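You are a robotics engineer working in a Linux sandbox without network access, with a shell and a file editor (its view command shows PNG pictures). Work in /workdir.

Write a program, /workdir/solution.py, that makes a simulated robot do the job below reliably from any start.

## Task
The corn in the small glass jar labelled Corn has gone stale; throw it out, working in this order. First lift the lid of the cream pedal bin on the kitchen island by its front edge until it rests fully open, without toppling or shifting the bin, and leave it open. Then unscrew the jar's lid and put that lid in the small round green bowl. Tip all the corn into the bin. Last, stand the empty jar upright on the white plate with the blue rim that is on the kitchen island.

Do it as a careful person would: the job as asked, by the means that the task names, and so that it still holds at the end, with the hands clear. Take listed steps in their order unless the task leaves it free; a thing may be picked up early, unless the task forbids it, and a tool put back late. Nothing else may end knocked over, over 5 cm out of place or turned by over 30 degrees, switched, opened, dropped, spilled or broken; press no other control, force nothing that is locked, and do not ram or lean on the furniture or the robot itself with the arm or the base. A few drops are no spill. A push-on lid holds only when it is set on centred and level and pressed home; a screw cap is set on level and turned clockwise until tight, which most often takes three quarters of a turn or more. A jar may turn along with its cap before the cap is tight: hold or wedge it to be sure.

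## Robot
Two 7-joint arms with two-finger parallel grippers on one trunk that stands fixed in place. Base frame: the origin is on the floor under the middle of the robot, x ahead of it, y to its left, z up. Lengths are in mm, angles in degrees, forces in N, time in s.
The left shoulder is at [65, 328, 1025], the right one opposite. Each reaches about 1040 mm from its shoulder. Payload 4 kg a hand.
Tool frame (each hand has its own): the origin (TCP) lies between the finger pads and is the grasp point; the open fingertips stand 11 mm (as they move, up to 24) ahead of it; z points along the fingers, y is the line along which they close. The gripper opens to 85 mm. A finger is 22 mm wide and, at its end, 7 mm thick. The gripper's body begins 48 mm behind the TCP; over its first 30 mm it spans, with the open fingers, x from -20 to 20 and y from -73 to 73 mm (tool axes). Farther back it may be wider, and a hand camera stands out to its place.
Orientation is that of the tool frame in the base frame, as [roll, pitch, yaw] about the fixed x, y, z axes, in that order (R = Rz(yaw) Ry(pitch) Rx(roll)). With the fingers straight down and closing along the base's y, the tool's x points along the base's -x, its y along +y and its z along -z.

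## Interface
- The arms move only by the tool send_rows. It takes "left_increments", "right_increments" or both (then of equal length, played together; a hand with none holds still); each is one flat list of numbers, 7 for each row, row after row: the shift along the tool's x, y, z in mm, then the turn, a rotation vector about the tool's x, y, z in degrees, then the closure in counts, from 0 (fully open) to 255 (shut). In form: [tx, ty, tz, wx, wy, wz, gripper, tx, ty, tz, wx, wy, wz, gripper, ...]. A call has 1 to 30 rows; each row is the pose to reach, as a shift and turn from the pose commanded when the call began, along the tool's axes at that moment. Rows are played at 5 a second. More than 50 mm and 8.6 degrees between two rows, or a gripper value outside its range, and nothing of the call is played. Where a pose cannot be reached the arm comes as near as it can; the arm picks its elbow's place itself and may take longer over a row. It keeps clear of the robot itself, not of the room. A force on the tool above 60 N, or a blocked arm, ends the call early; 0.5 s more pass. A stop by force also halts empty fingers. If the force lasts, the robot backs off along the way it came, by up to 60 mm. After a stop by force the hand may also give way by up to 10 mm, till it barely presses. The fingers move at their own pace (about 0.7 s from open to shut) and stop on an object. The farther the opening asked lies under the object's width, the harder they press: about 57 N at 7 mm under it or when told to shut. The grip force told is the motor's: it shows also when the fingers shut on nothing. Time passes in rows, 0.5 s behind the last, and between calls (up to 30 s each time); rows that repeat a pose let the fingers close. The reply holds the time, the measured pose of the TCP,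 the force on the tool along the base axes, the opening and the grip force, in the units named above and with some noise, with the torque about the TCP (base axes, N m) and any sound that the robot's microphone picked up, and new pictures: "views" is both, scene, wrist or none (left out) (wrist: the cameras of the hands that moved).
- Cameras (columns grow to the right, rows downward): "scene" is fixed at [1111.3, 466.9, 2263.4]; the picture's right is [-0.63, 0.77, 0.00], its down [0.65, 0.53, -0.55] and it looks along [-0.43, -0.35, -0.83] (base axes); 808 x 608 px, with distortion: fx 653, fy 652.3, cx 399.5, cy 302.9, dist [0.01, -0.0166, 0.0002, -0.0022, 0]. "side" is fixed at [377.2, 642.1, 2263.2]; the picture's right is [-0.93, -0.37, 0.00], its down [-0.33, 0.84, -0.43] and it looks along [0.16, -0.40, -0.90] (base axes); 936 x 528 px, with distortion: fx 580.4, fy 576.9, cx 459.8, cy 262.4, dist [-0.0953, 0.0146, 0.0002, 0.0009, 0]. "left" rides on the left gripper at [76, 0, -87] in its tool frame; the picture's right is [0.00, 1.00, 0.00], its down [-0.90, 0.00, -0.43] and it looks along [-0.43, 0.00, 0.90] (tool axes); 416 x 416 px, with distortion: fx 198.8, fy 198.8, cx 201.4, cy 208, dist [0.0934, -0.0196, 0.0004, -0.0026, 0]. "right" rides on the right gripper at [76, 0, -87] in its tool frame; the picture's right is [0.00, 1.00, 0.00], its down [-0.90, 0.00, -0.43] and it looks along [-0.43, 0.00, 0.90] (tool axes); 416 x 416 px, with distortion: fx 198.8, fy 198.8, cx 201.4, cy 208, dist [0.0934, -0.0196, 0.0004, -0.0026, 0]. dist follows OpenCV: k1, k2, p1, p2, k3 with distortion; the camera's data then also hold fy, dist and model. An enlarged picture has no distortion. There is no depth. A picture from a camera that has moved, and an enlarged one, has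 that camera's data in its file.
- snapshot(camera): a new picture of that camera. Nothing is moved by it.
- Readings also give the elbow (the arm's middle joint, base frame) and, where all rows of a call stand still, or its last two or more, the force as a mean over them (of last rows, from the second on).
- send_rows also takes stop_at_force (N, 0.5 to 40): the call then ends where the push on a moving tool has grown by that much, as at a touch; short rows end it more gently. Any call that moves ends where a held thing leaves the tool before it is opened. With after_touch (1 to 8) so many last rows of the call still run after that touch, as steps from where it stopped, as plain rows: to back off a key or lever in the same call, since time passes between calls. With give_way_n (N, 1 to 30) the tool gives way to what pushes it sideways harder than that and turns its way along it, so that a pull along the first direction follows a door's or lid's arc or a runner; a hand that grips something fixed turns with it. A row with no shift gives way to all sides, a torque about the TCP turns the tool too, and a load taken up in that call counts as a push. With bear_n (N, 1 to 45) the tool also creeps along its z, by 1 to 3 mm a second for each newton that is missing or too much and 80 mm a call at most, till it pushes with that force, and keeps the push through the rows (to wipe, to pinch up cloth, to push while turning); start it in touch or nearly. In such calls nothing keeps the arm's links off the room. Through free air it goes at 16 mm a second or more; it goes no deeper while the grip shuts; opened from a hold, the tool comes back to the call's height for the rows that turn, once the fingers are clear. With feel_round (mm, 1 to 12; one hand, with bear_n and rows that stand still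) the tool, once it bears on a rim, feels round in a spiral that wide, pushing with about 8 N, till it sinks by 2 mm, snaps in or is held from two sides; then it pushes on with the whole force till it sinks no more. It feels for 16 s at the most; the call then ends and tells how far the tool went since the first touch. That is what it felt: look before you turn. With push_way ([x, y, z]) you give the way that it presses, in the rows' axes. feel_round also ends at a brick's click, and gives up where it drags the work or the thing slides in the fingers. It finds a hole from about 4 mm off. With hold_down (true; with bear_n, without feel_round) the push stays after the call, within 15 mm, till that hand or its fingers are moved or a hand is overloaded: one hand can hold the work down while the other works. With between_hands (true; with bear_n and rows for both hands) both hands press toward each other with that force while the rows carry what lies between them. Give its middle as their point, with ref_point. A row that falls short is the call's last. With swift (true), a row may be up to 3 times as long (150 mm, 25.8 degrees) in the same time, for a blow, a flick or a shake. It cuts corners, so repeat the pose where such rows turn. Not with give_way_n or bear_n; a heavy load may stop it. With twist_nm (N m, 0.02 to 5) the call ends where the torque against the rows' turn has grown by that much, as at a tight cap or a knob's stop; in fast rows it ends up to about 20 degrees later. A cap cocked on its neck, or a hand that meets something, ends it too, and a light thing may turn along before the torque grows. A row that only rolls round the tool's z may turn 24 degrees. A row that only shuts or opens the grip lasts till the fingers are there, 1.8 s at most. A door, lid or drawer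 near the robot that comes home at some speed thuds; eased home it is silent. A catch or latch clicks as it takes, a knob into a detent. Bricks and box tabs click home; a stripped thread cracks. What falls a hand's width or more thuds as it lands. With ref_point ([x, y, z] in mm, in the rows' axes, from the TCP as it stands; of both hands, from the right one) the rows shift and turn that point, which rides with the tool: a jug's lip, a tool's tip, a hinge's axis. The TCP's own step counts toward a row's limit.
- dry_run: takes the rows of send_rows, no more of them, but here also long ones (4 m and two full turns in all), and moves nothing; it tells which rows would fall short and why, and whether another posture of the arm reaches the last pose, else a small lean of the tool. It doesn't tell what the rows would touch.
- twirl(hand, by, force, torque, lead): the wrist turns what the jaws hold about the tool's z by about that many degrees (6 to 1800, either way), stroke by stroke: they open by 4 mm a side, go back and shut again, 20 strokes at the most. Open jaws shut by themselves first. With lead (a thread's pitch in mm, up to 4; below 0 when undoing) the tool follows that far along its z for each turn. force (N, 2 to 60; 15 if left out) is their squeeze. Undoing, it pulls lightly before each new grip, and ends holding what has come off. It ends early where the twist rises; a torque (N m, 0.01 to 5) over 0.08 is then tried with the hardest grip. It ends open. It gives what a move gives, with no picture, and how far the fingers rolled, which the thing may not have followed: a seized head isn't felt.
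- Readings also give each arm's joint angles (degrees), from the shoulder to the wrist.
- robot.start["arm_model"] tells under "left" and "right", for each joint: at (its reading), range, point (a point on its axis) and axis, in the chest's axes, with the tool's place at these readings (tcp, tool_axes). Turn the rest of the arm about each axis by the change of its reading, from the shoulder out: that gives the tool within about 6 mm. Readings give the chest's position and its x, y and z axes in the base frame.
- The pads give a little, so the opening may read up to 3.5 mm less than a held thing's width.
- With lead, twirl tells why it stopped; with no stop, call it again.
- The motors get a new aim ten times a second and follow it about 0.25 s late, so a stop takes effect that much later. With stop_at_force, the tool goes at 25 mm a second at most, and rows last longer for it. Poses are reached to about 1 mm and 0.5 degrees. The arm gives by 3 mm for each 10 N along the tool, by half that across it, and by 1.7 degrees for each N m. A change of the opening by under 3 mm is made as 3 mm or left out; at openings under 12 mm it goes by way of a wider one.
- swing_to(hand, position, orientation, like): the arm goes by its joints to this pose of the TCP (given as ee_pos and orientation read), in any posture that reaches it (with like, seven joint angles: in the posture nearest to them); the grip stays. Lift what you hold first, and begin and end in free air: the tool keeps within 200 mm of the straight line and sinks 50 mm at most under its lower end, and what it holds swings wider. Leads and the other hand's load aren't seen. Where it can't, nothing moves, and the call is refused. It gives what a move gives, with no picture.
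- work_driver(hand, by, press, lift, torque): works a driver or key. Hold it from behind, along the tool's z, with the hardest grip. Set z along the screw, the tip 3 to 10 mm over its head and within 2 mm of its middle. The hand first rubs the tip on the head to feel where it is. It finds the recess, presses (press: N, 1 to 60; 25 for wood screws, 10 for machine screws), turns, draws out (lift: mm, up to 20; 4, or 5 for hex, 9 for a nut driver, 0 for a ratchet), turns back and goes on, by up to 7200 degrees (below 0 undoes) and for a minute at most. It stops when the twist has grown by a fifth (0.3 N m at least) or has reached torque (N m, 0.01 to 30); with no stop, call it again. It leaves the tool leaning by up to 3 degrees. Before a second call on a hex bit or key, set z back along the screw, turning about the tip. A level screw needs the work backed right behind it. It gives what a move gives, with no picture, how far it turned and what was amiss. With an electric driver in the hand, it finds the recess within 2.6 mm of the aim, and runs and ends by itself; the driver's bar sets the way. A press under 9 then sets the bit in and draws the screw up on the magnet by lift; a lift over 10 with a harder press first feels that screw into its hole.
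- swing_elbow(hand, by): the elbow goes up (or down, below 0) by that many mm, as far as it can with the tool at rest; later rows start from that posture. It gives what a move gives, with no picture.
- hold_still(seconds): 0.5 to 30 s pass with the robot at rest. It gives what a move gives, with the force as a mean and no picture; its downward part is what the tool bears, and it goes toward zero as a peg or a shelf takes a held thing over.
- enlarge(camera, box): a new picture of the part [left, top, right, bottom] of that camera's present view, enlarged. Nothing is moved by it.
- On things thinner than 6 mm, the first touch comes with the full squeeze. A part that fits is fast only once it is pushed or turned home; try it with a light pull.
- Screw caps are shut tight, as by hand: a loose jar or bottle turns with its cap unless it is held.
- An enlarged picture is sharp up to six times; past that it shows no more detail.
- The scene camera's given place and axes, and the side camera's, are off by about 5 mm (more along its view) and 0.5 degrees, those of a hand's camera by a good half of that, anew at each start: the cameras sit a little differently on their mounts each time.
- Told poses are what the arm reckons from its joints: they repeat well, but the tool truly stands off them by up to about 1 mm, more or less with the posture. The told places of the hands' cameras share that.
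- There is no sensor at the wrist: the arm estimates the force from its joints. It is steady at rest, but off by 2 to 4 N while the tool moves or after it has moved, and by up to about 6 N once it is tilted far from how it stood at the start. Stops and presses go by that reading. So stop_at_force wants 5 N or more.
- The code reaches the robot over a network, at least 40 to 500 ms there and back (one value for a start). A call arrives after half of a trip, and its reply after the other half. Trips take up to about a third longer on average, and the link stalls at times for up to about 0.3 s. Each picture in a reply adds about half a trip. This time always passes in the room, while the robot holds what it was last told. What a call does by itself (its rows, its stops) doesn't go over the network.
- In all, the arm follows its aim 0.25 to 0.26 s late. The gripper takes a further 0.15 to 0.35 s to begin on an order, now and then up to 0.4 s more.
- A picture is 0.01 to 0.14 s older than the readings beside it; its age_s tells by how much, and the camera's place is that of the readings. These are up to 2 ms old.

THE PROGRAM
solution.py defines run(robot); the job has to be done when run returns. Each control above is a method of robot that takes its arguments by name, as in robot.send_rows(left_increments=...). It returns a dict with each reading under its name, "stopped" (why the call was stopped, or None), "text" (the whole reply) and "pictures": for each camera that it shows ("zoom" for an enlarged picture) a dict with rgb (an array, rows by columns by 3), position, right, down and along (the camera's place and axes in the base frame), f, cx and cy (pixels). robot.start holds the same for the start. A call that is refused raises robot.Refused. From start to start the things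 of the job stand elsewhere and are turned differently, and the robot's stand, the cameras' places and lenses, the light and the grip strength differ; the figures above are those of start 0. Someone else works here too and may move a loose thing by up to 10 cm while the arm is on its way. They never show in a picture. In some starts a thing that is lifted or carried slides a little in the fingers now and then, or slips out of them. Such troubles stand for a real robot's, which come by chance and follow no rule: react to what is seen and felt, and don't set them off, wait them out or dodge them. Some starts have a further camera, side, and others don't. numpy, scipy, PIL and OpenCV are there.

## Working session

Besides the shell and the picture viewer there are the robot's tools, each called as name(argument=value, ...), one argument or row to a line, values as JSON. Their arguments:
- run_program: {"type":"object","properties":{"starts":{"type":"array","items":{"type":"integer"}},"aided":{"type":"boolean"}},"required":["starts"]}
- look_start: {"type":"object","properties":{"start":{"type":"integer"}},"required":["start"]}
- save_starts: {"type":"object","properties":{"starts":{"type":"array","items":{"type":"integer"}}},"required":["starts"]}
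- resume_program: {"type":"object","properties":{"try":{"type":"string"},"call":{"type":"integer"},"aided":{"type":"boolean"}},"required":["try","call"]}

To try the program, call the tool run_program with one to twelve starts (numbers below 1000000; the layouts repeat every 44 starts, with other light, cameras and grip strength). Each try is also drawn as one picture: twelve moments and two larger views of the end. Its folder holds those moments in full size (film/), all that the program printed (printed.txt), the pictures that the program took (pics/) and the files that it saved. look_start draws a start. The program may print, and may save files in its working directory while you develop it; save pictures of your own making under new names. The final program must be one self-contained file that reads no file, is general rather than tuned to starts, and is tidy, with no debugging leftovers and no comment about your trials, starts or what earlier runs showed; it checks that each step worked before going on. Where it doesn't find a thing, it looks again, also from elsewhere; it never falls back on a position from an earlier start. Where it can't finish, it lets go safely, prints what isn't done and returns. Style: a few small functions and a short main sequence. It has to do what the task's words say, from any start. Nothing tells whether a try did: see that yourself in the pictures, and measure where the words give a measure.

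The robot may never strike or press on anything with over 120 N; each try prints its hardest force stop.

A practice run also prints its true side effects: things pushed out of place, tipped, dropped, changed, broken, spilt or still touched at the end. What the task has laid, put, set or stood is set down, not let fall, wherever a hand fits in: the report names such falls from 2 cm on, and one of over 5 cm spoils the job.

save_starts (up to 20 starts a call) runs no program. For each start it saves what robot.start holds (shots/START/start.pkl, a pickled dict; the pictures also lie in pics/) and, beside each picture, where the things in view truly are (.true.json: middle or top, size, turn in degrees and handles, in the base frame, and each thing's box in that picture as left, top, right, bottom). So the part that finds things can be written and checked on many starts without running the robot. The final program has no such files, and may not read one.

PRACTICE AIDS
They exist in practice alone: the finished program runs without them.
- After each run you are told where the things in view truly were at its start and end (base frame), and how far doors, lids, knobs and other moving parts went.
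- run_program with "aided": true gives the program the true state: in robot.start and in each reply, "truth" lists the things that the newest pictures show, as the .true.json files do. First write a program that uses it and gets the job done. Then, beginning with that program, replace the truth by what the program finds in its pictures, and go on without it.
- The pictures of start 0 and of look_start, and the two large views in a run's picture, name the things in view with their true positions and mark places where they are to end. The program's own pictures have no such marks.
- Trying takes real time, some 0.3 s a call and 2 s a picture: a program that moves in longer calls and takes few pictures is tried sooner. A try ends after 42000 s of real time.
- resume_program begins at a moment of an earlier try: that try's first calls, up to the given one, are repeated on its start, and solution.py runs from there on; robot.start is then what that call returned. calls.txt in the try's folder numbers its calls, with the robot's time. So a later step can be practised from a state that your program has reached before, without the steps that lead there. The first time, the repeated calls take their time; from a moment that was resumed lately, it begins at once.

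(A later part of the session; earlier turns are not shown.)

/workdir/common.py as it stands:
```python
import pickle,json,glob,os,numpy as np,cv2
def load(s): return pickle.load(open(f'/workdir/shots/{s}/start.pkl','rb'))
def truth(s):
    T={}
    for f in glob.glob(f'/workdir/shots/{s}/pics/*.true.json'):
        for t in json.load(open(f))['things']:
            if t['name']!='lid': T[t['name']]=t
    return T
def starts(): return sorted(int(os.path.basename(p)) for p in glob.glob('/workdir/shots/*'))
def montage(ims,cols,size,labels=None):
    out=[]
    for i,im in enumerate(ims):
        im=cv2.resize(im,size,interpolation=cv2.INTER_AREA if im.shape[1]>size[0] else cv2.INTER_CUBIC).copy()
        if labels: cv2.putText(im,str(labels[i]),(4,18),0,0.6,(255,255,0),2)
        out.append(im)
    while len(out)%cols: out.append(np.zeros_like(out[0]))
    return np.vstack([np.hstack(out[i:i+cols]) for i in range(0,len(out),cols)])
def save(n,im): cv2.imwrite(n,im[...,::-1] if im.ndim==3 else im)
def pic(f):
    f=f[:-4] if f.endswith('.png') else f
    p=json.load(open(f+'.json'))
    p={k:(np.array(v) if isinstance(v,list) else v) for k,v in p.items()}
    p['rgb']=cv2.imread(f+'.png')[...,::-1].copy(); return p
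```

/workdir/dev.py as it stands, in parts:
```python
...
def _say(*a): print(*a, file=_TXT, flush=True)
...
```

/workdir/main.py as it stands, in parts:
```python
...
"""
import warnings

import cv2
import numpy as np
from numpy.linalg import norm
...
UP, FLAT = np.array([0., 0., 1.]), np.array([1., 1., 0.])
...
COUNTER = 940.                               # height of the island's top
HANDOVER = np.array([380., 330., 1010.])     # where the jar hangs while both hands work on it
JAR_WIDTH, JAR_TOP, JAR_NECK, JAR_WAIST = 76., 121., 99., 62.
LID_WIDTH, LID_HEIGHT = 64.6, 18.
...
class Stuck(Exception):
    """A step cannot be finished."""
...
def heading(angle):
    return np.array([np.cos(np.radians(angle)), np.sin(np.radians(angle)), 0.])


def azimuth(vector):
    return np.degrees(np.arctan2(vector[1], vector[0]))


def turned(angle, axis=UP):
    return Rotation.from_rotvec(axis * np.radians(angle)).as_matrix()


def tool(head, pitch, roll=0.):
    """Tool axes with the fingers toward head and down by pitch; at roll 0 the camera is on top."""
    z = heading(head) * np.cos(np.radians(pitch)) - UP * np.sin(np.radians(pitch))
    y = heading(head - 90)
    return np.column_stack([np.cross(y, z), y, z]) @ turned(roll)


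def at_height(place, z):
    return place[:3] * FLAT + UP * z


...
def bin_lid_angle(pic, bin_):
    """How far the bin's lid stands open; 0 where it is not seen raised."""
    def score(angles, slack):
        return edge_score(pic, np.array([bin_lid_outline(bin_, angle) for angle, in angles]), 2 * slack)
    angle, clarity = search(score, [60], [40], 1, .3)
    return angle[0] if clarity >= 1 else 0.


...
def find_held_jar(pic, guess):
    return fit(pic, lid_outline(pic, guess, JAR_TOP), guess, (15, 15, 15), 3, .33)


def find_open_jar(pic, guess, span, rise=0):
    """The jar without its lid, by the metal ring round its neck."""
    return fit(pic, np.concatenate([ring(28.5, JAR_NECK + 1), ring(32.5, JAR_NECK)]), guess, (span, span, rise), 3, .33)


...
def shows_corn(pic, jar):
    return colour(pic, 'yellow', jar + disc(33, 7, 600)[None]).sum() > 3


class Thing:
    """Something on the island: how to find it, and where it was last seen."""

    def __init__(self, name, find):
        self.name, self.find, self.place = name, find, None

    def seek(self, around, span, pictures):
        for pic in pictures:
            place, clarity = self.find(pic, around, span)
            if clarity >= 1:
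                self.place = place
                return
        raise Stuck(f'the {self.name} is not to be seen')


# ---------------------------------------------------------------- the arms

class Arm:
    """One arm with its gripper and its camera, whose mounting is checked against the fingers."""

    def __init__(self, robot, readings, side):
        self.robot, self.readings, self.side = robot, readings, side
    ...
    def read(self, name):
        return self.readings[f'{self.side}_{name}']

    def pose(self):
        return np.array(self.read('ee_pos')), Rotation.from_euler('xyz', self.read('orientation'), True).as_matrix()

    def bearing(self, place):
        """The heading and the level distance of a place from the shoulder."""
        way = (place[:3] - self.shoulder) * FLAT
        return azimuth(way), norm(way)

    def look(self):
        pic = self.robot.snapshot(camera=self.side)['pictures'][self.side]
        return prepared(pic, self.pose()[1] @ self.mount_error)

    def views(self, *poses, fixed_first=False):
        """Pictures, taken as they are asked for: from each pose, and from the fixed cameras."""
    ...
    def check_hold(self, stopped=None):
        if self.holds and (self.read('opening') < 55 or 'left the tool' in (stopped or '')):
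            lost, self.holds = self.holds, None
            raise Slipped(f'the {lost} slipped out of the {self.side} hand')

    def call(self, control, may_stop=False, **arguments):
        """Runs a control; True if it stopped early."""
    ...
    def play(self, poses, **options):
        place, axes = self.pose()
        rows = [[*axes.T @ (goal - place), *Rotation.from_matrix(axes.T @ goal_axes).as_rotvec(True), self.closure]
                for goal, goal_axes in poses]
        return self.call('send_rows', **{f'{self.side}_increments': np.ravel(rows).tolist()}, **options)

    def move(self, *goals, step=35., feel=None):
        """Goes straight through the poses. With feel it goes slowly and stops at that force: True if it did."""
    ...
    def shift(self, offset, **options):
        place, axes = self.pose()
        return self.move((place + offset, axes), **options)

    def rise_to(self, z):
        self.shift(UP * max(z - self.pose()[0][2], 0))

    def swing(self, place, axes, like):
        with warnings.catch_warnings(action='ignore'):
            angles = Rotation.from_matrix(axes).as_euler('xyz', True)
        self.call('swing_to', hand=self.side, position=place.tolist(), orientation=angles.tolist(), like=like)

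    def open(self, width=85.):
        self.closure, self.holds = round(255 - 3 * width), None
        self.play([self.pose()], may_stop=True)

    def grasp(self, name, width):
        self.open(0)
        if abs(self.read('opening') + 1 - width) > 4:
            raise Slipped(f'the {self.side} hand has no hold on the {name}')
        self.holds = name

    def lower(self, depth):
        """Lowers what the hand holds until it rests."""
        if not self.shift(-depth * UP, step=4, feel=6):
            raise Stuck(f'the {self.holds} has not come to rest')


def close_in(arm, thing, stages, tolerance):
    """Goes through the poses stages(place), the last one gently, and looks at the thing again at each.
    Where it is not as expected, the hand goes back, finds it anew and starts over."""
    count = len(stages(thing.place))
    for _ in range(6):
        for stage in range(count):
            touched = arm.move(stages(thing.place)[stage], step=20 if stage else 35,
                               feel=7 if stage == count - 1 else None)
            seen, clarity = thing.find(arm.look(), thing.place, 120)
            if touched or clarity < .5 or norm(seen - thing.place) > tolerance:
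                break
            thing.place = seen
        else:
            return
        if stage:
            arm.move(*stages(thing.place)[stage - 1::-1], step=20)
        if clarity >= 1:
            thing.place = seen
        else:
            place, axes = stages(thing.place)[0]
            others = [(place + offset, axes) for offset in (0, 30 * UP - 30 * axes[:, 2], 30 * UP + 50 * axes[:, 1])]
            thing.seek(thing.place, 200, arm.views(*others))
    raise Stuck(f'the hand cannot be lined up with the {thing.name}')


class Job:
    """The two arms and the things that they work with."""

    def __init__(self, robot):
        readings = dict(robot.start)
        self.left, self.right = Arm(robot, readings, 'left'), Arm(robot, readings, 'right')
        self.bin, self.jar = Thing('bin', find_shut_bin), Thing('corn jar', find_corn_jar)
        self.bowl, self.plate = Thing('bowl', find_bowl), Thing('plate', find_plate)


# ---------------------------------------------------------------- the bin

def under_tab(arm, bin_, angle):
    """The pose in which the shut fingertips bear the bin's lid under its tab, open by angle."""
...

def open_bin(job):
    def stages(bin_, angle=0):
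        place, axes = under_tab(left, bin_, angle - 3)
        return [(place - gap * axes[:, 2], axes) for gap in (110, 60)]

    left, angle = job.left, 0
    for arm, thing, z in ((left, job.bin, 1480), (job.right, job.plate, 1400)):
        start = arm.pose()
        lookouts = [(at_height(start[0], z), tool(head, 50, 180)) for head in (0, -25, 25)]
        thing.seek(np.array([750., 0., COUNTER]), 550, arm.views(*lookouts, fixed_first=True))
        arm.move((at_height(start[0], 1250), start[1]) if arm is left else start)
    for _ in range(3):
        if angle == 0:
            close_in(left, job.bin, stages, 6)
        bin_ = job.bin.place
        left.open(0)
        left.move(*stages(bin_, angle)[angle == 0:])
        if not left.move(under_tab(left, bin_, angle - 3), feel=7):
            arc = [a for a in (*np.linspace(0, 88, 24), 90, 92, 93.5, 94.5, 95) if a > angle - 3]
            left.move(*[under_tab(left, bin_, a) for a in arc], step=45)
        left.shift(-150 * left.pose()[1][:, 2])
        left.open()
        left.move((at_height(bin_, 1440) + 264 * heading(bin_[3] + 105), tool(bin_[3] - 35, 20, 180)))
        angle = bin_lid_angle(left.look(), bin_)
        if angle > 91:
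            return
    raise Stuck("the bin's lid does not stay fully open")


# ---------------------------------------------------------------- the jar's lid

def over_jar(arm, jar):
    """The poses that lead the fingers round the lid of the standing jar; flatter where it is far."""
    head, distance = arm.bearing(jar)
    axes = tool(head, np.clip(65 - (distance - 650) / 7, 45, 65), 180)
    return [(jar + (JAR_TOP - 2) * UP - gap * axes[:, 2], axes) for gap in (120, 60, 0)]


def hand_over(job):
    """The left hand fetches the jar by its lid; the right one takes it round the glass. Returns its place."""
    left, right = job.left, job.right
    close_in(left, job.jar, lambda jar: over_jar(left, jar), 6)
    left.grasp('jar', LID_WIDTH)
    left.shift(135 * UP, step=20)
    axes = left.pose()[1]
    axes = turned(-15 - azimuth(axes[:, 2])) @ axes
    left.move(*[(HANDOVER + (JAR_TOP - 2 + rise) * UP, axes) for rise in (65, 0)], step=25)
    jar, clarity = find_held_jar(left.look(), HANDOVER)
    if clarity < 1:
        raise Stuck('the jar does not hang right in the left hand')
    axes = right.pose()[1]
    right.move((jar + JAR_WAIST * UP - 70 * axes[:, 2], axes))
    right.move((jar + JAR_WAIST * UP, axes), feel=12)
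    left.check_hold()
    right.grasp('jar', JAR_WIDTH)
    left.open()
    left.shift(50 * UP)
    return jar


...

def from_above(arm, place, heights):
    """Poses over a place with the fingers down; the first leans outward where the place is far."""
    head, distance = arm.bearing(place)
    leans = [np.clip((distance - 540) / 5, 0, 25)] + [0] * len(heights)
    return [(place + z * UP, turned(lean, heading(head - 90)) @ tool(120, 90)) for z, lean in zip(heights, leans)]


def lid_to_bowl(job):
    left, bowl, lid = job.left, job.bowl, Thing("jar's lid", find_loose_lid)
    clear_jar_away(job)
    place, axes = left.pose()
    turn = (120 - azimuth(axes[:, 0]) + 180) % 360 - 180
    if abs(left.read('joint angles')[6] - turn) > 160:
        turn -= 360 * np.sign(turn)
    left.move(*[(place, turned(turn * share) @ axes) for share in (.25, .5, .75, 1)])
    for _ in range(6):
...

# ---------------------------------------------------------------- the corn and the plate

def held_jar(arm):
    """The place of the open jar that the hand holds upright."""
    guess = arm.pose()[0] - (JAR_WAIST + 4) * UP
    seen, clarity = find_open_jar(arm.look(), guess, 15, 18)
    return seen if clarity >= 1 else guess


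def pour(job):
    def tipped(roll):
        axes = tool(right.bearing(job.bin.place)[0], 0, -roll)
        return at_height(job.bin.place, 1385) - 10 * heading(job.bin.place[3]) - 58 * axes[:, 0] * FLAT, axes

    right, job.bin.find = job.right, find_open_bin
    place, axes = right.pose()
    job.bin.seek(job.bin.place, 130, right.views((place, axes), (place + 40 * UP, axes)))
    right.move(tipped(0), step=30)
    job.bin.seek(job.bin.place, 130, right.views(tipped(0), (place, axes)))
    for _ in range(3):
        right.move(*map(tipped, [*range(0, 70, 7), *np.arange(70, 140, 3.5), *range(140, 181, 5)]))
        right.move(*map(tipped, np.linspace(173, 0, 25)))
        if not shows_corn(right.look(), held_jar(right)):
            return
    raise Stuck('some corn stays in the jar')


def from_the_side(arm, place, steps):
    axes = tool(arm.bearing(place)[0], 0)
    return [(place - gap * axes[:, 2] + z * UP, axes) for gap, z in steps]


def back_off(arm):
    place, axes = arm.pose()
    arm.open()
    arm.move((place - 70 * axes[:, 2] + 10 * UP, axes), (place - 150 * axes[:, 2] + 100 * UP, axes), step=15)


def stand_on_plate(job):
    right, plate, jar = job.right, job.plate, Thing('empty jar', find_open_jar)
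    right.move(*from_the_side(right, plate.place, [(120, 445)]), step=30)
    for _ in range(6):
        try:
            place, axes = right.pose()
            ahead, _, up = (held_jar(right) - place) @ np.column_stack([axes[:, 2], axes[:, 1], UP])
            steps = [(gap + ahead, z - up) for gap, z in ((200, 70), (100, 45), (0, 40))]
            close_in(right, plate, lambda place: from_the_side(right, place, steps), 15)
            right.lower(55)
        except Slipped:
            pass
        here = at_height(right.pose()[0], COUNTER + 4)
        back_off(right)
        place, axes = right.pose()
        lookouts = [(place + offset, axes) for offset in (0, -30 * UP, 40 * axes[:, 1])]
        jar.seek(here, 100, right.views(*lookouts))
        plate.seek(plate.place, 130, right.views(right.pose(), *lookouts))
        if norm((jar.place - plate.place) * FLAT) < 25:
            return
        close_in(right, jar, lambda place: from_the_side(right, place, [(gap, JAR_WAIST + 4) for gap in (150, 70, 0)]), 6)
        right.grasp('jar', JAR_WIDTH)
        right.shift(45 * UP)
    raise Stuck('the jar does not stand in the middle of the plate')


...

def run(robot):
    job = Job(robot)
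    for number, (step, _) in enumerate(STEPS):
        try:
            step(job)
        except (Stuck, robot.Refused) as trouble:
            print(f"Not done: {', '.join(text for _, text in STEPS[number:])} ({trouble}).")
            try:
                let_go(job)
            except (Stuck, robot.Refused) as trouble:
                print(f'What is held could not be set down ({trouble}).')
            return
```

```bash
cd /workdir && cp main.py main_v2.py && python3 - <<'E'
s=open('main.py').read()
def rep(a,b):
    global s
    assert s.count(a)==1,(s.count(a),a)
    s=s.replace(a,b)
def between(a,b,new):
    global s
    i=s.index(a); j=s.index(b,i)
    s=s[:i]+new+s[j:]
rep('import warnings\n\n','')
between('class Thing:','# ---------------------------------------------------------------- the arms','''class Thing:
    """Something on the island: how to find it, and where it was last seen."""

    def __init__(self, name, find):
        self.name, self.find, self.place = name, find, None

    def agrees(self, place, clarity, tolerance=10):
        """Even a faint sighting counts if it lies where the thing was last seen."""
        return self.place is not None and clarity >= .45 and norm(place - self.place) <= tolerance

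    def seek(self, around, span, pictures):
        """Goes through the pictures until one shows the thing within span of around."""
        for pic in pictures:
            place, clarity = self.find(pic, around, span)
            if clarity >= 1 or self.agrees(place, clarity):
                self.place = place
                return
        raise Stuck(f'the {self.name} is not to be seen')


''')
between('    def swing(','    def open(','''    def swing(self, poses, like):
        """Changes to the posture nearest to like, at the first of the poses that it finds a way to."""
        for place, axes in poses:
            angles = Rotation.from_matrix(axes).as_euler('xyz', True).tolist()
            with suppress(self.robot.Refused):
                return self.call('swing_to', hand=self.side, position=place.tolist(), orientation=angles, like=like)
        raise Stuck(f'the {self.side} arm cannot change its posture')

''')
rep('import cv2\n','from contextlib import suppress\n\nimport cv2\n')
between('def close_in(','class Job:','''def close_in(arm, thing, stages, tolerance):
    """Goes through the poses stages(place), the last one gently, and looks at the thing again at each.
    Where it is not as expected, the hand goes back, finds it anew and starts over."""
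    count, hidden_from = len(stages(thing.place)), set()
    for _ in range(6):
        for stage in range(count):
            if arm.move(stages(thing.place)[stage], step=20 if stage else 35, feel=7 if stage == count - 1 else None):
                break
            seen, clarity = thing.find(arm.look(), thing.place, 120)
            if thing.agrees(seen, clarity, tolerance):
                thing.place = seen
            elif clarity >= 1:
                break
            elif stage not in hidden_from:
                hidden_from.add(stage)
                break
        else:
            return
        arm.move(*stages(thing.place)[max(stage - 1, 0)::-1], step=20)
        place, axes = arm.pose()
        others = [(place + offset, axes) for offset in (0, 30 * UP - 30 * axes[:, 2], 30 * UP + 50 * axes[:, 1])]
        thing.seek(thing.place, 200, arm.views(*others))
    raise Stuck(f'the hand cannot be lined up with the {thing.name}')


''')
rep('''# ---------------------------------------------------------------- the bin
''','''def survey(job):
    """Finds the bin and the plate with the fixed cameras, or else with the hands' cameras."""
    for arm, thing, z in ((job.left, job.bin, 1480), (job.right, job.plate, 1400)):
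        place, axes = arm.pose()
        lookouts = [(at_height(place, z), tool(head, 50, 180)) for head in (0, -25, 25)]
        thing.seek(np.array([750., 0., COUNTER]), 550, arm.views(*lookouts, fixed_first=True))
        arm.move((place, axes))


# ---------------------------------------------------------------- the bin
''')
between('def open_bin(','# ---------------------------------------------------------------- the jar','''def before_tab(arm, bin_, angle=0):
    place, axes = under_tab(arm, bin_, angle - 3)
    return [(place - gap * axes[:, 2], axes) for gap in (110, 60)]


def raise_bin_lid(arm, bin_, angle):
    """Slides the fingertips under the tab and carries it along its arc, from angle to the lid's rest."""
    arm.open(0)
    if not arm.move(under_tab(arm, bin_, angle - 3), feel=7):
        arc = [a for a in (*np.linspace(0, 88, 24), 90, 92, 93.5, 94.5, 95) if a > angle - 3]
        arm.move(*[under_tab(arm, bin_, a) for a in arc], step=45)
    arm.shift(-150 * arm.pose()[1][:, 2])
    arm.open()


def open_bin(job):
    left, bin_, angle = job.left, job.bin, 0
    left.rise_to(1250)
    for _ in range(3):
        if angle:
            left.move(*before_tab(left, bin_.place, angle))
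        else:
            close_in(left, bin_, lambda place: before_tab(left, place), 6)
        raise_bin_lid(left, bin_.place, angle)
        back = bin_.place[3]
        left.move((at_height(bin_.place, 1440) + 264 * heading(back + 105), tool(back - 35, 20, 180)))
        angle = bin_lid_angle(left.look(), bin_.place)
        if angle > 91:
            bin_.find = find_open_bin
            return
    raise Stuck("the bin's lid does not stay fully open")


''')
between('def hand_over(','def from_above(','''def fetch_jar(job):
    """The left hand takes the jar by its lid and brings it to where both hands can work."""
    left = job.left
    close_in(left, job.jar, lambda jar: over_jar(left, jar), 6)
    left.grasp('jar', LID_WIDTH)
    left.shift(135 * UP, step=20)
    axes = left.pose()[1]
    axes = turned(-15 - azimuth(axes[:, 2])) @ axes
    left.move(*[(HANDOVER + (JAR_TOP - 2 + rise) * UP, axes) for rise in (65, 0)], step=25)


def hand_over(job):
    """The right hand takes the jar round its glass, and the left one lets go. Returns the jar's place."""
    left, right, axes = job.left, job.right, tool(75, 0)
    jar, clarity = find_held_jar(left.look(), HANDOVER)
    if clarity < .7:
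        raise Stuck('the jar does not hang right in the left hand')
    right.move((jar + JAR_WAIST * UP - 70 * axes[:, 2], axes))
    right.move((jar + JAR_WAIST * UP, axes), feel=12)
    left.check_hold()
    right.grasp('jar', JAR_WIDTH)
    left.open()
    left.shift(50 * UP)
    return jar


def take_jar(job):
    """Finds the bowl and the jar, and gets the jar into the right hand. Returns its place."""
    left, right, y = job.left, job.right, job.bin.place[1]
    lookouts = [(np.array([x, y + beside, z]), tool(head, 70, 180))
                for x, beside, z, head in ((400, 330, 1230, 10), (470, 380, 1230, 10), (370, 250, 1260, 0))]
    waiting = [(HANDOVER + JAR_WAIST * UP - 200 * heading(75), tool(75, pitch)) for pitch in (14, 20, 8)]
    job.bowl.seek(np.array([500, y + 200, COUNTER]), 300, left.views(*lookouts))
    left.move(lookouts[0])
    right.swing(waiting, like=[20, 18, -28, 136, 35, -47, -9])
    job.jar.seek(np.array([600, y + 350, COUNTER]), 300, left.views(*lookouts))
    for _ in range(8):
        with suppress(Slipped):
            if not left.holds:
                fetch_jar(job)
            return hand_over(job)
        right.open()
        right.move(waiting[0])
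        if not left.holds:
            left.open()
            left.rise_to(1170)
            job.jar.seek(at_height(left.pose()[0], COUNTER), 250, left.views(left.pose(), *lookouts))
    raise Stuck('the jar cannot be held')


def unscrew(job):
    """The right hand holds the jar while the left one undoes the lid and lifts it clear."""
    left, right, jar = job.left, job.right, take_jar(job)
    for attempt in range(5):
        left.move((jar + (JAR_TOP + 47) * UP, tool(-10, 90, 180)))
        right.check_hold()
        seen = [place for place, clarity in (find_held_jar(arm.look(), jar) for arm in (left, right)) if clarity >= 1]
        if seen:
            jar = np.mean(seen, 0)
        elif attempt and find_open_jar(right.look(), jar, 15, 15)[1] >= 1:
            return
        left.move((jar + (JAR_TOP + 2.5) * UP, left.pose()[1]), feel=10)
        left.call('twirl', may_stop=True, hand='left', by=-720, force=60 if attempt else 40, torque=3, lead=-3)
        with suppress(Slipped):
            left.grasp('lid', LID_WIDTH)
            if not left.shift(45 * UP, feel=12):
                return
        left.open()
        left.rise_to(jar[2] + JAR_TOP + 47)
    raise Stuck('the lid does not come off')


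def before_bin(arm, bin_):
    head = arm.bearing(bin_)[0]
    return at_height(bin_, 1420) - 150 * heading(head), tool(head, 0)


def clear_jar_away(job):
    """Takes the jar, upright, out from under the left hand and up to the bin's rim."""
    place, axes = job.right.pose()
    place = place - 170 * axes[:, 2]
    job.right.move((place, axes), (at_height(place, 1400), axes), before_bin(job.right, job.bin.place), step=30)


''')
between('def lid_to_bowl(','# ---------------------------------------------------------------- the corn and','''def turn_wrist(arm, head):
    """Turns the downward hand until its camera is toward head, the way round that the wrist allows."""
    place, axes = arm.pose()
    turn = (head - azimuth(axes[:, 0]) + 180) % 360 - 180
    if abs(arm.read('joint angles')[6] - turn) > 160:
        turn -= 360 * np.sign(turn)
    arm.move(*[(place, turned(turn * share) @ axes) for share in (.25, .5, .75, 1)])


def lid_in_bowl(arm, lid, bowl):
    """Raises the empty hand and finds both the lid and the bowl: True if the one lies in the other."""
    arm.rise_to(COUNTER + 150)
    arm.open()
    here = at_height(arm.pose()[0], COUNTER)
    lookouts = [from_above(arm, place, [z])[0] for place, z in ((here, 150), (here, 230), (bowl.place, 200))]
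    lid.seek(here, 200, arm.views(*lookouts))
    bowl.seek(bowl.place, 130, arm.views(arm.pose(), *lookouts[::-1]))
    return norm(lid.place - bowl.place) < 35


def lid_to_bowl(job):
    left, bowl, lid = job.left, job.bowl, Thing("jar's lid", find_loose_lid)
    clear_jar_away(job)
    turn_wrist(left, 120)
    for _ in range(6):
        try:
            if left.holds:
                close_in(left, bowl, lambda place: from_above(left, place, (200, 85, 45)), 10)
                left.lower(35)
                left.open(74)
            if lid_in_bowl(left, lid, bowl):
                left.rise_to(1150)
                left.move((np.array([330., 450., 1150.]), tool(120, 90)))
                return
            close_in(left, lid, lambda place: from_above(left, place, (150, 70, LID_HEIGHT + 3)), 6)
            left.grasp('lid', LID_WIDTH)
            left.rise_to(COUNTER + 150)
        except Slipped:
            left.open(74)
    raise Stuck('the lid does not stay in the bowl')


''')
between('def pour(','def from_the_side(','''def over_bin(arm, bin_, roll):
    """The pose that keeps the mouth of the jar, tipped by roll, over the middle of the bin."""
    axes = tool(arm.bearing(bin_)[0], 0, -roll)
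    return at_height(bin_, 1385) - 10 * heading(bin_[3]) - 58 * axes[:, 0] * FLAT, axes


def pour(job):
    right, bin_ = job.right, job.bin
    close_in(right, bin_, lambda place: [before_bin(right, place), over_bin(right, place, 0)], 20)
    for _ in range(3):
        for rolls in ([*range(0, 70, 7), *np.arange(70, 140, 3.5), *range(140, 181, 5)], np.linspace(173, 0, 25)):
            right.move(*[over_bin(right, bin_.place, roll) for roll in rolls])
        if not shows_corn(right.look(), held_jar(right)):
            return
    raise Stuck('some corn stays in the jar')


''')
between('def stand_on_plate(','def run(','''def set_down_jar(arm, plate):
    """Lowers the jar, as it sits in the hand, onto the middle of the plate."""
    place, axes = arm.pose()
    ahead, up = (held_jar(arm) - place) @ np.column_stack([axes[:, 2], UP])
    steps = [(gap + ahead, z - up) for gap, z in ((200, 70), (100, 45), (0, 40))]
    close_in(arm, plate, lambda place: from_the_side(arm, place, steps), 15)
    arm.lower(55)


def jar_on_plate(arm, jar, plate):
    """Lets go, backs off and finds both the jar and the plate: True if the one stands on the other."""
    here = at_height(arm.pose()[0], COUNTER + 4)
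    back_off(arm)
    place, axes = arm.pose()
    lookouts = [(place + offset, axes) for offset in (0, -30 * UP, 40 * axes[:, 1])]
    jar.seek(here, 100, arm.views(*lookouts))
    plate.seek(plate.place, 130, arm.views(arm.pose(), *lookouts))
    return norm((jar.place - plate.place) * FLAT) < 25


def stand_on_plate(job):
    right, plate, jar = job.right, job.plate, Thing('empty jar', find_open_jar)
    steps = [(gap, JAR_WAIST + 4) for gap in (150, 70, 0)]
    right.move(*from_the_side(right, plate.place, [(120, 445)]), step=30)
    for attempt in range(6):
        with suppress(Slipped):
            if attempt:
                close_in(right, jar, lambda place: from_the_side(right, place, steps), 6)
                right.grasp('jar', JAR_WIDTH)
                right.shift(45 * UP)
            set_down_jar(right, plate)
        if jar_on_plate(right, jar, plate):
            return
    raise Stuck('the jar does not stand in the middle of the plate')


# ---------------------------------------------------------------- the job

def let_go(job):
    """Sets down what is still held: from the left hand where it belongs, from the right on the plate."""
    left, right = job.left, job.right
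    if right.holds and norm(right.pose()[0] - HANDOVER) < 150:
        if not left.holds:
            left.open()
        left.rise_to(1180)
        clear_jar_away(job)
    if left.holds:
        left.rise_to(1190)
        home, z = (job.jar, 1190) if left.holds == 'jar' else (job.bowl, 1100)
        left.move((at_height(home.place, z), left.pose()[1]))
        left.lower(z - COUNTER)
        left.open(74)
        left.rise_to(1140)
    if right.holds:
        place, axes = right.pose()
        steps = [(120, 445)] * int(place[2] > 1200) + [(200, 135), (0, 110)]
        right.move((place, tool(azimuth(axes[:, 2]), 0)), *from_the_side(right, job.plate.place, steps), step=30)
        right.lower(70)
        back_off(right)


STEPS = [(survey, 'finding the bin and the plate'), (open_bin, 'opening the bin'), (unscrew, 'unscrewing the jar'),
         (lid_to_bowl, 'putting its lid in the bowl'), (pour, 'tipping the corn into the bin'),
         (stand_on_plate, 'standing the jar on the plate')]


''')
open('main.py','w').write(s)
E
python3 -m pyflakes main.py 2>/dev/null; python3 -c "import main"; wc -l main.py; awk 'length>120' main.py
```

```text
734 main.py
```

```bash
cd /workdir && python3 - <<'E'
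s=open('main.py').read()
def between(a,b,new):
    global s
    i=s.index(a); j=s.index(b,i)
    s=s[:i]+new+s[j:]
between('class Thing:','# ---------------------------------------------------------------- the arms','''def confirms(place, clarity, expected, tolerance):
    """Even a faint sighting counts if it lies just where the thing is expected."""
    return clarity >= .45 and norm(place[:len(expected)] - expected) <= tolerance


class Thing:
    """Something on the island: how to find it, and where it was last seen."""

    def __init__(self, name, find):
        self.name, self.find, self.place = name, find, None

    def seek(self, around, span, pictures):
        """Goes through the pictures until one shows the thing within span of around."""
        for pic in pictures:
            place, clarity = self.find(pic, around, span)
            if clarity >= 1 or confirms(place, clarity, around, 15):
                self.place = place
                return
        raise Stuck(f'the {self.name} is not to be seen')


''')
between('def close_in(','class Job:','''def close_in(arm, thing, stages, tolerance):
    """Goes through the poses stages(place), the last one gently, and looks at the thing again at each.
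    Where it is not as expected, the hand goes back, finds it anew and starts over."""
    count, hidden_from = len(stages(thing.place)), set()
    for _ in range(6):
        for stage in range(count):
            touched = arm.move(stages(thing.place)[stage], step=20 if stage else 35,
                               feel=7 if stage == count - 1 else None)
            seen, clarity = thing.find(arm.look(), thing.place, 120)
            if confirms(seen, clarity, thing.place, tolerance) and not touched:
                thing.place = seen
            elif touched or clarity >= 1 or stage not in hidden_from:
                break
        else:
            return
        if stage:
            arm.move(*stages(thing.place)[stage - 1::-1], step=20)
        if clarity >= 1:
            thing.place = seen
        else:
            hidden_from.add(stage)
            place, axes = arm.pose()
            others = [(place + offset, axes) for offset in (0, 30 * UP - 30 * axes[:, 2], 30 * UP + 50 * axes[:, 1])]
            thing.seek(thing.place, 200, arm.views(*others))
    raise Stuck(f'the hand cannot be lined up with the {thing.name}')


''')
open('main.py','w').write(s)
E
python3 -c "import main" && cat main.py dev.py > solution.py
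```

```text
(no output)
```

run_program(
  starts=[10,22,12,13,14,16],
  aided=true,
)

```text
start 10: the program ran to its end; ended at 161 s after 88 calls; force stops 0; side effects: none; picture: runs/018_start10/film.png
truly, at the start (base frame, mm): pedal bin lid middle [664.0, 282.0, 1303.0], turned to -0.0 degrees (shut 0.0, open 94.0); corn storage jar middle [654.0, 675.0, 999.0], turned -55.0 degrees; enamel bowl middle [459.0, 467.0, 961.0], turned 52.0 degrees; pedal bin middle [665.0, 283.0, 1112.0], turned -45.0 degrees; plate middle [937.0, -36.0, 949.0], turned -118.0 degrees; pedal middle [559.0, 177.0, 979.0], turned to -0.0 degrees (shut 0.0, open 6.0); lid middle [665.0, 552.0, 1052.0], turned -55.0 degrees; red peas storage jar middle [665.0, 552.0, 999.0], turned -55.0 degrees; lid middle [654.0, 675.0, 1052.0], turned -55.0 degrees
truly, at the end (base frame, mm): pedal bin lid middle [769.0, 387.0, 1414.0], turned to 94.0 degrees (shut 0.0, open 94.0); corn storage jar middle [933.0, -36.0, 1003.0], turned -153.0 degrees; enamel bowl middle [459.0, 467.0, 961.0], turned 52.0 degrees; pedal bin middle [665.0, 283.0, 1112.0], turned -45.0 degrees; plate middle [937.0, -36.0, 949.0], turned -118.0 degrees; lid middle [459.0, 468.0, 953.0], turned -151.0 degrees; lid middle [665.0, 552.0, 1052.0], turned -55.0 degrees; pedal middle [559.0, 177.0, 979.0], turned to -0.0 degrees (shut 0.0, open 6.0); red peas storage jar middle [665.0, 552.0, 999.0], turned -55.0 degrees; nutmeg grater middle [1039.0, 177.0, 948.0], turned 143.0 degrees
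truly, parts that move: pedal bin lid turns from 0 (shut) to 94 (open) degrees: -0 at the start, -0 to 94 on the way, 94 at the end; pedal turns from 0 (shut) to 6 (open) degrees: -0 at the start, -0 to -0 on the way, -0 at the end; left island drawer slides from 0 (shut) to 343 (open) mm: 0 at the start, 0 to 0 on the way, 0 at the end

start 22: the program ran to its end; ended at 166 s after 88 calls; force stops 0; side effects: none; picture: runs/018_start22/film.png
truly, at the start (base frame, mm): pedal bin lid middle [664.0, -71.0, 1303.0], turned to -0.0 degrees (shut 0.0, open 94.0); corn storage jar middle [663.0, 338.0, 999.0], turned -138.0 degrees; enamel bowl middle [493.0, 101.0, 961.0], turned 67.0 degrees; pedal bin middle [665.0, -71.0, 1112.0], turned -45.0 degrees; plate middle [908.0, -362.0, 949.0], turned -61.0 degrees; pedal middle [559.0, -177.0, 979.0], turned to -0.0 degrees (shut 0.0, open 6.0); lid middle [663.0, 338.0, 1052.0], turned -138.0 degrees; lid middle [665.0, 198.0, 1052.0], turned -55.0 degrees; red peas storage jar middle [665.0, 198.0, 999.0], turned -55.0 degrees
truly, at the end (base frame, mm): pedal bin lid middle [769.0, 34.0, 1414.0], turned to 94.0 degrees (shut 0.0, open 94.0); corn storage jar middle [900.0, -360.0, 1003.0], turned 132.0 degrees; enamel bowl middle [493.0, 101.0, 961.0], turned 67.0 degrees; pedal bin middle [665.0, -71.0, 1112.0], turned -45.0 degrees; plate middle [906.0, -362.0, 949.0], turned -61.0 degrees; pedal middle [559.0, -177.0, 979.0], turned to -0.0 degrees (shut 0.0, open 6.0); nutmeg grater middle [1039.0, -177.0, 948.0], turned 143.0 degrees; wooden mortar middle [905.0, -14.0, 993.0], turned 135.0 degrees; lid middle [665.0, 198.0, 1052.0], turned -55.0 degrees; lid middle [494.0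, 100.0, 953.0], turned 155.0 degrees; red peas storage jar middle [665.0, 198.0, 999.0], turned -55.0 degrees
truly, parts that move: pedal bin lid turns from 0 (shut) to 94 (open) degrees: -0 at the start, -0 to 94 on the way, 94 at the end; pedal turns from 0 (shut) to 6 (open) degrees: -0 at the start, -0 to -0 on the way, -0 at the end

start 12: the program ran to its end; ended at 161 s after 88 calls; force stops 0; side effects: none; picture: runs/018_start12/film.png
truly, at the start (base frame, mm): pedal bin lid middle [699.0, 176.0, 1303.0], turned to -0.0 degrees (shut 0.0, open 94.0); corn storage jar middle [689.0, 569.0, 999.0], turned -55.0 degrees; enamel bowl middle [505.0, 378.0, 961.0], turned 98.0 degrees; pedal bin middle [700.0, 177.0, 1112.0], turned -45.0 degrees; plate middle [888.0, -57.0, 949.0], turned 161.0 degrees; lid middle [700.0, 445.0, 1052.0], turned -55.0 degrees; red peas storage jar middle [700.0, 445.0, 999.0], turned -55.0 degrees; pedal middle [594.0, 71.0, 979.0], turned to -0.0 degrees (shut 0.0, open 6.0); lid middle [689.0, 569.0, 1052.0], turned -55.0 degrees
truly, at the end (base frame, mm): pedal bin lid middle [805.0, 281.0, 1414.0], turned to 94.0 degrees (shut 0.0, open 94.0); corn storage jar middle [892.0, -54.0, 1003.0], turned -147.0 degrees; enamel bowl middle [505.0, 378.0, 961.0], turned 98.0 degrees; pedal bin middle [700.0, 177.0, 1112.0], turned -45.0 degrees; plate middle [888.0, -57.0, 949.0], turned 162.0 degrees; pedal middle [594.0, 71.0, 979.0], turned to -0.0 degrees (shut 0.0, open 6.0); lid middle [505.0, 379.0, 953.0], turned -141.0 degrees; lid middle [700.0, 445.0, 1052.0], turned -55.0 degrees; red peas storage jar middle [700.0, 445.0, 999.0], turned -55.0 degrees; nutmeg grater middle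 [1075.0, 71.0, 948.0], turned 143.0 degrees; wooden mortar middle [940.0, 233.0, 993.0], turned 135.0 degrees
truly, parts that move: pedal bin lid turns from 0 (shut) to 94 (open) degrees: -0 at the start, -0 to 94 on the way, 94 at the end; pedal turns from 0 (shut) to 6 (open) degrees: -0 at the start, -0 to -0 on the way, -0 at the end

start 13: the program ran to its end; ended at 157 s after 90 calls; force stops 0; side effects: none; picture: runs/018_start13/film.png
truly, at the start (base frame, mm): pedal bin lid middle [664.0, 141.0, 1303.0], turned to -0.0 degrees (shut 0.0, open 94.0); corn storage jar middle [622.0, 508.0, 999.0], turned 139.0 degrees; enamel bowl middle [505.0, 328.0, 961.0], turned -141.0 degrees; pedal bin middle [665.0, 141.0, 1112.0], turned -45.0 degrees; plate middle [996.0, -212.0, 949.0], turned -52.0 degrees; lid middle [665.0, 410.0, 1052.0], turned -55.0 degrees; lid middle [622.0, 508.0, 1052.0], turned 139.0 degrees; red peas storage jar middle [665.0, 410.0, 999.0], turned -55.0 degrees; pedal middle [559.0, 35.0, 979.0], turned to -0.0 degrees (shut 0.0, open 6.0); pestle middle [775.0, 370.0, 961.0], turned -135.0 degrees
truly, at the end (base frame, mm): pedal bin lid middle [769.0, 246.0, 1414.0], turned to 94.0 degrees (shut 0.0, open 94.0); corn storage jar middle [986.0, -216.0, 1003.0], turned 39.0 degrees; enamel bowl middle [506.0, 328.0, 961.0], turned -140.0 degrees; pedal bin middle [665.0, 141.0, 1112.0], turned -45.0 degrees; plate middle [996.0, -212.0, 949.0], turned -52.0 degrees; lid middle [507.0, 327.0, 953.0], turned 57.0 degrees; lid middle [665.0, 410.0, 1052.0], turned -55.0 degrees; nutmeg grater middle [1039.0, 35.0, 948.0], turned 143.0 degrees; red peas storage jar middle [665.0, 410.0, 999.0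], turned -55.0 degrees; pedal middle [559.0, 35.0, 979.0], turned to -0.0 degrees (shut 0.0, open 6.0)
truly, parts that move: pedal bin lid turns from 0 (shut) to 94 (open) degrees: -0 at the start, -0 to 94 on the way, 94 at the end; pedal turns from 0 (shut) to 6 (open) degrees: -0 at the start, -0 to -0 on the way, -0 at the end

start 14: the program ran to its end; ended at 154 s after 88 calls; force stops 0; side effects: none; picture: runs/018_start14/film.png
truly, at the start (base frame, mm): pedal bin lid middle [664.0, 70.0, 1303.0], turned to -0.0 degrees (shut 0.0, open 94.0); corn storage jar middle [654.0, 463.0, 999.0], turned -55.0 degrees; enamel bowl middle [503.0, 309.0, 961.0], turned -128.0 degrees; pedal bin middle [665.0, 71.0, 1112.0], turned -45.0 degrees; plate middle [881.0, -195.0, 949.0], turned -106.0 degrees; lid middle [665.0, 339.0, 1052.0], turned -55.0 degrees; lid middle [654.0, 463.0, 1052.0], turned -55.0 degrees; red peas storage jar middle [665.0, 339.0, 999.0], turned -55.0 degrees; pedal middle [559.0, -35.0, 979.0], turned to -0.0 degrees (shut 0.0, open 6.0); pestle middle [775.0, 299.0, 961.0], turned -135.0 degrees
truly, at the end (base frame, mm): pedal bin lid middle [769.0, 175.0, 1414.0], turned to 94.0 degrees (shut 0.0, open 94.0); corn storage jar middle [882.0, -198.0, 1003.0], turned -150.0 degrees; enamel bowl middle [503.0, 309.0, 961.0], turned -128.0 degrees; pedal bin middle [665.0, 71.0, 1112.0], turned -45.0 degrees; plate middle [881.0, -195.0, 949.0], turned -106.0 degrees; pedal middle [559.0, -35.0, 979.0], turned to -0.0 degrees (shut 0.0, open 6.0); lid middle [503.0, 309.0, 953.0], turned -134.0 degrees; lid middle [665.0, 339.0, 1052.0], turned -55.0 degrees; red peas storage jar middle [665.0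, 339.0, 999.0], turned -55.0 degrees; nutmeg grater middle [1039.0, -35.0, 948.0], turned 143.0 degrees; wooden mortar middle [905.0, 127.0, 993.0], turned 135.0 degrees
truly, parts that move: pedal bin lid turns from 0 (shut) to 94 (open) degrees: -0 at the start, -0 to 94 on the way, 94 at the end; pedal turns from 0 (shut) to 6 (open) degrees: -0 at the start, -0 to -0 on the way, -0 at the end

start 16: the program ran to its end; ended at 173 s after 102 calls; force stops 0; side effects: none; picture: runs/018_start16/film.png
truly, at the start (base frame, mm): pedal bin lid middle [664.0, -1.0, 1303.0], turned to -0.0 degrees (shut 0.0, open 94.0); corn storage jar middle [654.0, 392.0, 999.0], turned -55.0 degrees; enamel bowl middle [479.0, 187.0, 961.0], turned 50.0 degrees; pedal bin middle [665.0, 0.0, 1112.0], turned -45.0 degrees; plate middle [904.0, -293.0, 949.0], turned 18.0 degrees; lid middle [654.0, 392.0, 1052.0], turned -55.0 degrees; lid middle [665.0, 269.0, 1052.0], turned -55.0 degrees; red peas storage jar middle [665.0, 269.0, 999.0], turned -55.0 degrees; pedal middle [559.0, -106.0, 979.0], turned to -0.0 degrees (shut 0.0, open 6.0)
truly, at the end (base frame, mm): pedal bin lid middle [769.0, 105.0, 1414.0], turned to 94.0 degrees (shut 0.0, open 94.0); corn storage jar middle [904.0, -293.0, 1003.0], turned -142.0 degrees; enamel bowl middle [478.0, 187.0, 961.0], turned 49.0 degrees; pedal bin middle [665.0, 0.0, 1112.0], turned -45.0 degrees; plate middle [904.0, -293.0, 949.0], turned 18.0 degrees; pedal middle [559.0, -106.0, 979.0], turned to -0.0 degrees (shut 0.0, open 6.0); lid middle [478.0, 185.0, 953.0], turned -124.0 degrees; nutmeg grater middle [1039.0, -106.0, 948.0], turned 143.0 degrees; lid middle [665.0, 269.0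, 1052.0], turned -55.0 degrees; wooden mortar middle [905.0, 57.0, 993.0], turned 135.0 degrees; red peas storage jar middle [665.0, 269.0, 999.0], turned -55.0 degrees
truly, parts that move: pedal bin lid turns from 0 (shut) to 94 (open) degrees: -0 at the start, -0 to 94 on the way, 94 at the end; pedal turns from 0 (shut) to 6 (open) degrees: -0 at the start, -0 to -0 on the way, -0 at the end
```

```bash
cd /workdir && python3 summ2.py runs/018_*; sed -n '/right\|find_plate/p' runs/018_start13/dev.txt | cut -c1-170; grep "stand_on" runs/018_start13/dev.txt | cut -c1-170; grep -h "swing" runs/018_*/dev.txt | cut -c1-150
```

```text
018_start16 32 unscrew/take_jar/fetch_jar/shift/move 54.3 l [653.9, 392.3, 1161.8] op 8.2  stopped in row 6 (left hand): the held thing left the tool;
bin_lid_angle              n=6 |e|  min  ['93.2', '93.5', '93.8', '94.0', '94.2']
find_bowl lid_ z1050       n=5 |e| [2 1 0] min (1.0, '14') 
find_bowl lid_ z1100       n=7 |e| [1 1 0] min (0.79, '16') 
find_bowl lid_ z1150       n=3 |e| [1 2 0] min (1.49, '16') 
find_bowl lid_ z1200       n=6 |e| [2 3 0] min (1.19, '12') 
find_bowl lid_ z1250       n=3 |e| [1 1 0] min (1.18, '10') 
find_bowl unsc z1300       n=6 |e| [3 3 0] min (1.74, '16') 
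find_corn_jar unsc z1100   n=7 |e| [2 1 0] min (0.8, '10') 
find_corn_jar unsc z1150   n=7 |e| [2 1 0] min (1.15, '22') 
find_corn_jar unsc z1200   n=8 |e| [2 2 0] min (1.25, '16') 
find_corn_jar unsc z1300   n=6 |e| [6 2 0] min (1.01, '12') 
find_fingers               n=12 |e|  min (1.44, '14') 
find_held_jar unsc z1150   n=10 |e| [3 5 2] min (1.38, '12') 
find_held_jar unsc z1200   n=2 |e| [3 1 0] min (1.17, '13') 
find_held_jar unsc z1250   n=6 |e| [2 2 1] min (1.5, '12') 
find_loose_lid lid_ z1150  n=2 |e|  min (1.4, '16') 
find_loose_lid lid_ z1200  n=4 |e|  min (1.47, '13') 
find_open_bin pour z1450   n=6 |e| [5 7 0 1] min (1.02, '22') 
find_open_bin pour z1500   n=6 |e| [6 4 0 1] min (1.55, '22') 
find_open_jar pour z1450   n=6 |e| [2 2 3] min (1.59, '22') 
find_open_jar stan z1200   n=6 |e| [4 3 0] min (1.28, '22') 
find_open_jar stan z1450   n=6 |e| [5 2 4] min (1.33, '13') 
find_plate stan z1100      n=11 |e| [8 4 0] min (0.5, '13') 
find_plate stan z1150      n=8 |e| [6 3 0] min (1.11, '22') 
find_plate stan z1200      n=6 |e| [7 4 0] min (2.12, '22') 
find_plate surv fixed      n=6 |e| [18 15  0] min (2.26, '12') 
find_shut_bin  fixed       n=6 |e| [16 17  0 21] min (1.71, '13') 
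find_shut_bin open z1200   n=18 |e| [1 3 0 2] min (1.54, '14') 
shows_corn                 n=6 |e|  min  ['0.0']
     SEE find_plate cam [ 964  613 2194] -> [1000.5 -226.9  940. ] err [  4.5 -14.9   0. ] score [2.48] 0.26s
     SEE find_plate cam [ 713 -258 1148] -> [ 990.3 -214.9  940. ] err [-5.7 -2.9  0. ] score [1.41] 0.05s
     SEE find_plate cam [ 705 -251 1149] -> [ 991.3 -213.6  940. ] err [-4.7 -1.6  0. ] score [1.75] 0.05s
     SEE find_plate cam [ 805 -237 1123] -> [ 991.8 -214.4  940. ] err [-4.2 -2.4  0. ] score [1.34] 0.04s
     SEE find_plate cam [ 904 -226 1118] -> [ 987.8 -212.4  940. ] err [-8.2 -0.4  0. ] score [0.5] 0.05s
84 stand_on_plate/set_down_jar/lower/shift/move 150.5 r [987.5, -215.6, 1010.1] op 75.2 q [0, 65, -15, 64, 0, -38, 13] stopped in row 12 (right hand): the force on the to
     SEE find_plate cam [ 754 -244 1183] -> [ 988.8 -210.6  940. ] err [-7.2  1.4  0. ] score [2.16] 0.05s
74 stand_on_plate/move 136.7 r [880.8, -239.5, 1385.3] op 75.2 q [6, 29, -1, 63, -17, -2, 17] 
76 stand_on_plate/set_down_jar/close_in/move 139.4 r [796.5, -248.5, 1075.2] op 75.2 q [-5, 42, -17, 109, -2, -60, 12] 
78 stand_on_plate/set_down_jar/close_in/move 140.4 r [788.2, -239.8, 1075.6] op 75.2 q [-5, 41, -17, 110, -1, -60, 12] 
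80 stand_on_plate/set_down_jar/close_in/move 142.5 r [888.4, -226.3, 1049.9] op 75.2 q [-3, 52, -17, 89, -1, -50, 14] 
82 stand_on_plate/set_down_jar/close_in/move 147.2 r [986.8, -215.1, 1045.4] op 75.2 q [0, 62, -15, 64, -1, -35, 14] 
84 stand_on_plate/set_down_jar/lower/shift/move 150.5 r [987.5, -215.6, 1010.1] op 75.2 q [0, 65, -15, 64, 0, -38, 13] stopped in row 12 (right hand): the force on the to
85 stand_on_plate/jar_on_plate/back_off/open 151.7 r [987.5, -215.6, 1010.5] op 85.1 q [0, 66, -15, 64, 0, -38, 13] 
86 stand_on_plate/jar_on_plate/back_off/move 155.0 r [837.1, -232.8, 1110.6] op 85.1 q [-4, 41, -16, 99, -3, -49, 12] 
87 stand_on_plate/jar_on_plate/seek/views/move 155.8 r [837.4, -232.7, 1110.2] op 85.1 q [-3, 41, -16, 99, -3, -49, 12] 
89 stand_on_plate/jar_on_plate/seek/views/move 156.8 r [837.4, -232.7, 1110.2] op 85.1 q [-3, 41, -16, 99, -3, -49, 12] 
22 unscrew/take_jar/swing 41.5 r [328.3, 137.1, 1072.2] op 85.2 q [20, 19, -27, 136, 35, -49, -8] 
22 unscrew/take_jar/swing 41.9 r [328.1, 136.6, 1072.0] op 85.1 q [21, 19, -27, 136, 35, -49, -8] 
22 unscrew/take_jar/swing 41.2 r [328.2, 137.0, 1072.0] op 85.1 q [20, 19, -28, 136, 34, -49, -7] 
22 unscrew/take_jar/swing 40.2 r [328.2, 137.2, 1072.0] op 85.2 q [20, 19, -27, 136, 35, -49, -8] 
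22 unscrew/take_jar/swing 42.1 r [328.2, 137.0, 1072.0] op 85.3 q [21, 19, -27, 136, 34, -49, -7] 
22 unscrew/take_jar/swing 43.3 r [328.4, 136.6, 1072.0] op 85.2 q [20, 19, -28, 136, 34, -48, -8] 
```

```bash
cd /workdir && cat > hooks.py <<'E'


# ======================= forced faults (development only) =======================
_SCEN = @@
def _install(kind):
    global close_in, raise_bin_lid, hand_over, set_down_jar, clear_jar_away, turn_wrist, over_bin, prepared, find_held_jar
    _say('SCENARIO', kind)
    once = set()
    def first(key):
        new = key not in once; once.add(key); return new
    if 'nofixed' in kind:
        _p = prepared
        def prepared(pic, shift=0.):
            return _p(dict(pic, rgb=pic['rgb'] * 0) if pic['position'][2] > 1900 else pic, shift)
    if 'moved' in kind:
        _c = close_in; k = int(kind[kind.index('moved') + 5]); sign = -1 if 'neg' in kind else 1
        OFF = {'find_shut_bin': [-20, -90, 0, 0], 'find_corn_jar': [-70, 60, 0], 'find_bowl': [-70, 60, 0], 'find_open_bin': [-20, -90, 0, 0], 'find_plate': [-30, -90, 0]}
        if sign < 0: OFF = {'find_shut_bin': [-70, 60, 0, 0], 'find_corn_jar': [40, 80, 0], 'find_bowl': [20, 90, 0], 'find_open_bin': [-70, 60, 0, 0], 'find_plate': [40, -80, 0]}
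        def close_in(arm, thing, stages, tol):
            name = [n for n in OFF if globals()[n] is thing.find]
            if name and first(name[0]):
                real, left = thing.find, [min(k, len(stages(thing.place)) - 1)]
                if name[0] == 'find_shut_bin': _c(arm, thing, lambda p: stages(p)[:1] * 2, tol)
                thing.place = thing.place + OFF[name[0]]
                def fake(pic, guess, span):
                    left[0] -= 1
                    if left[0] <= 0: thing.find = real
                    _say('     FAKE', name[0]); return guess, 2.
                thing.find = fake
            return _c(arm, thing, stages, tol)
    if 'binshort' in kind:
        _r = raise_bin_lid; top = int(kind[kind.index('binshort') + 8:][:2])
        def raise_bin_lid(arm, bin_, angle):
            if not first('bin'): return _r(arm, bin_, angle)
            arm.open(0); arm.move(under_tab(arm, bin_, -3), feel=7)
            arm.move(*[under_tab(arm, bin_, a) for a in np.linspace(0, top, 24)], step=45)
            arm.shift(-150 * arm.pose()[1][:, 2]); arm.open()
    if 'lidback' in kind:
        _s = Arm.shift
        def shift(arm, offset, **o):
            if arm.holds == 'lid' and first('lidback'):
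                _s(arm, offset * .5, **o); arm.closure = 0; arm.play([arm.pose()] * 4); arm.open(0); arm.holds = 'lid'; arm.check_hold()
            return _s(arm, offset, **o)
        Arm.shift = shift
    if 'liddrop' in kind:
        _c2 = close_in
        def close_in(arm, thing, stages, tol):
            if thing.name == 'bowl' and first('liddrop'):
                arm.move(*stages(thing.place + [10, 115, 0])); arm.open(); arm.open(0); arm.holds = 'lid'; arm.check_hold()
            return _c2(arm, thing, stages, tol)
    if 'plateoff' in kind:
        _d = set_down_jar
        def set_down_jar(arm, plate):
            if not first('plateoff'): return _d(arm, plate)
            off = Thing('x', lambda pic, guess, span: (guess, 2.)); off.place = plate.place + ([-10, -160, 0] if 'far' in kind else [-20, -25, 0])
            _d(arm, off)
    def boom(*a): raise Stuck('forced')
    if 'stopA' in kind: hand_over = boom
    if 'stopB' in kind:
        _call = Arm.call
        Arm.call = lambda arm, control, *a, **k: boom() if control == 'twirl' else _call(arm, control, *a, **k)
    if 'stopC' in kind: turn_wrist = boom
    if 'stopD' in kind: globals()['shows_corn'] = boom
_run2 = run
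def run(robot):
    _install(_SCEN[round(float(robot.start['pictures']['scene']['position'][0]), 1)])
    _run2(robot)
E
cat > mk.py <<'E'
import sys
from common import load
sc={round(float(load(int(a.split('=')[0]))['pictures']['scene']['position'][0]),1):a.split('=')[1] for a in sys.argv[1:]}
open('solution.py','w').write(open('main.py').read()+open('dev.py').read()+open('hooks.py').read().replace('@@',repr(sc)))
E
python3 mk.py 17=nofixed,binshort60,lidback,plateoff 18=moved1 19=moved2 20=moved2neg 21=binshort86,liddrop,plateofffar 24=moved1neg && python3 -c "import ast;ast.parse(open('solution.py').read())"
```

```text
(no output)
```

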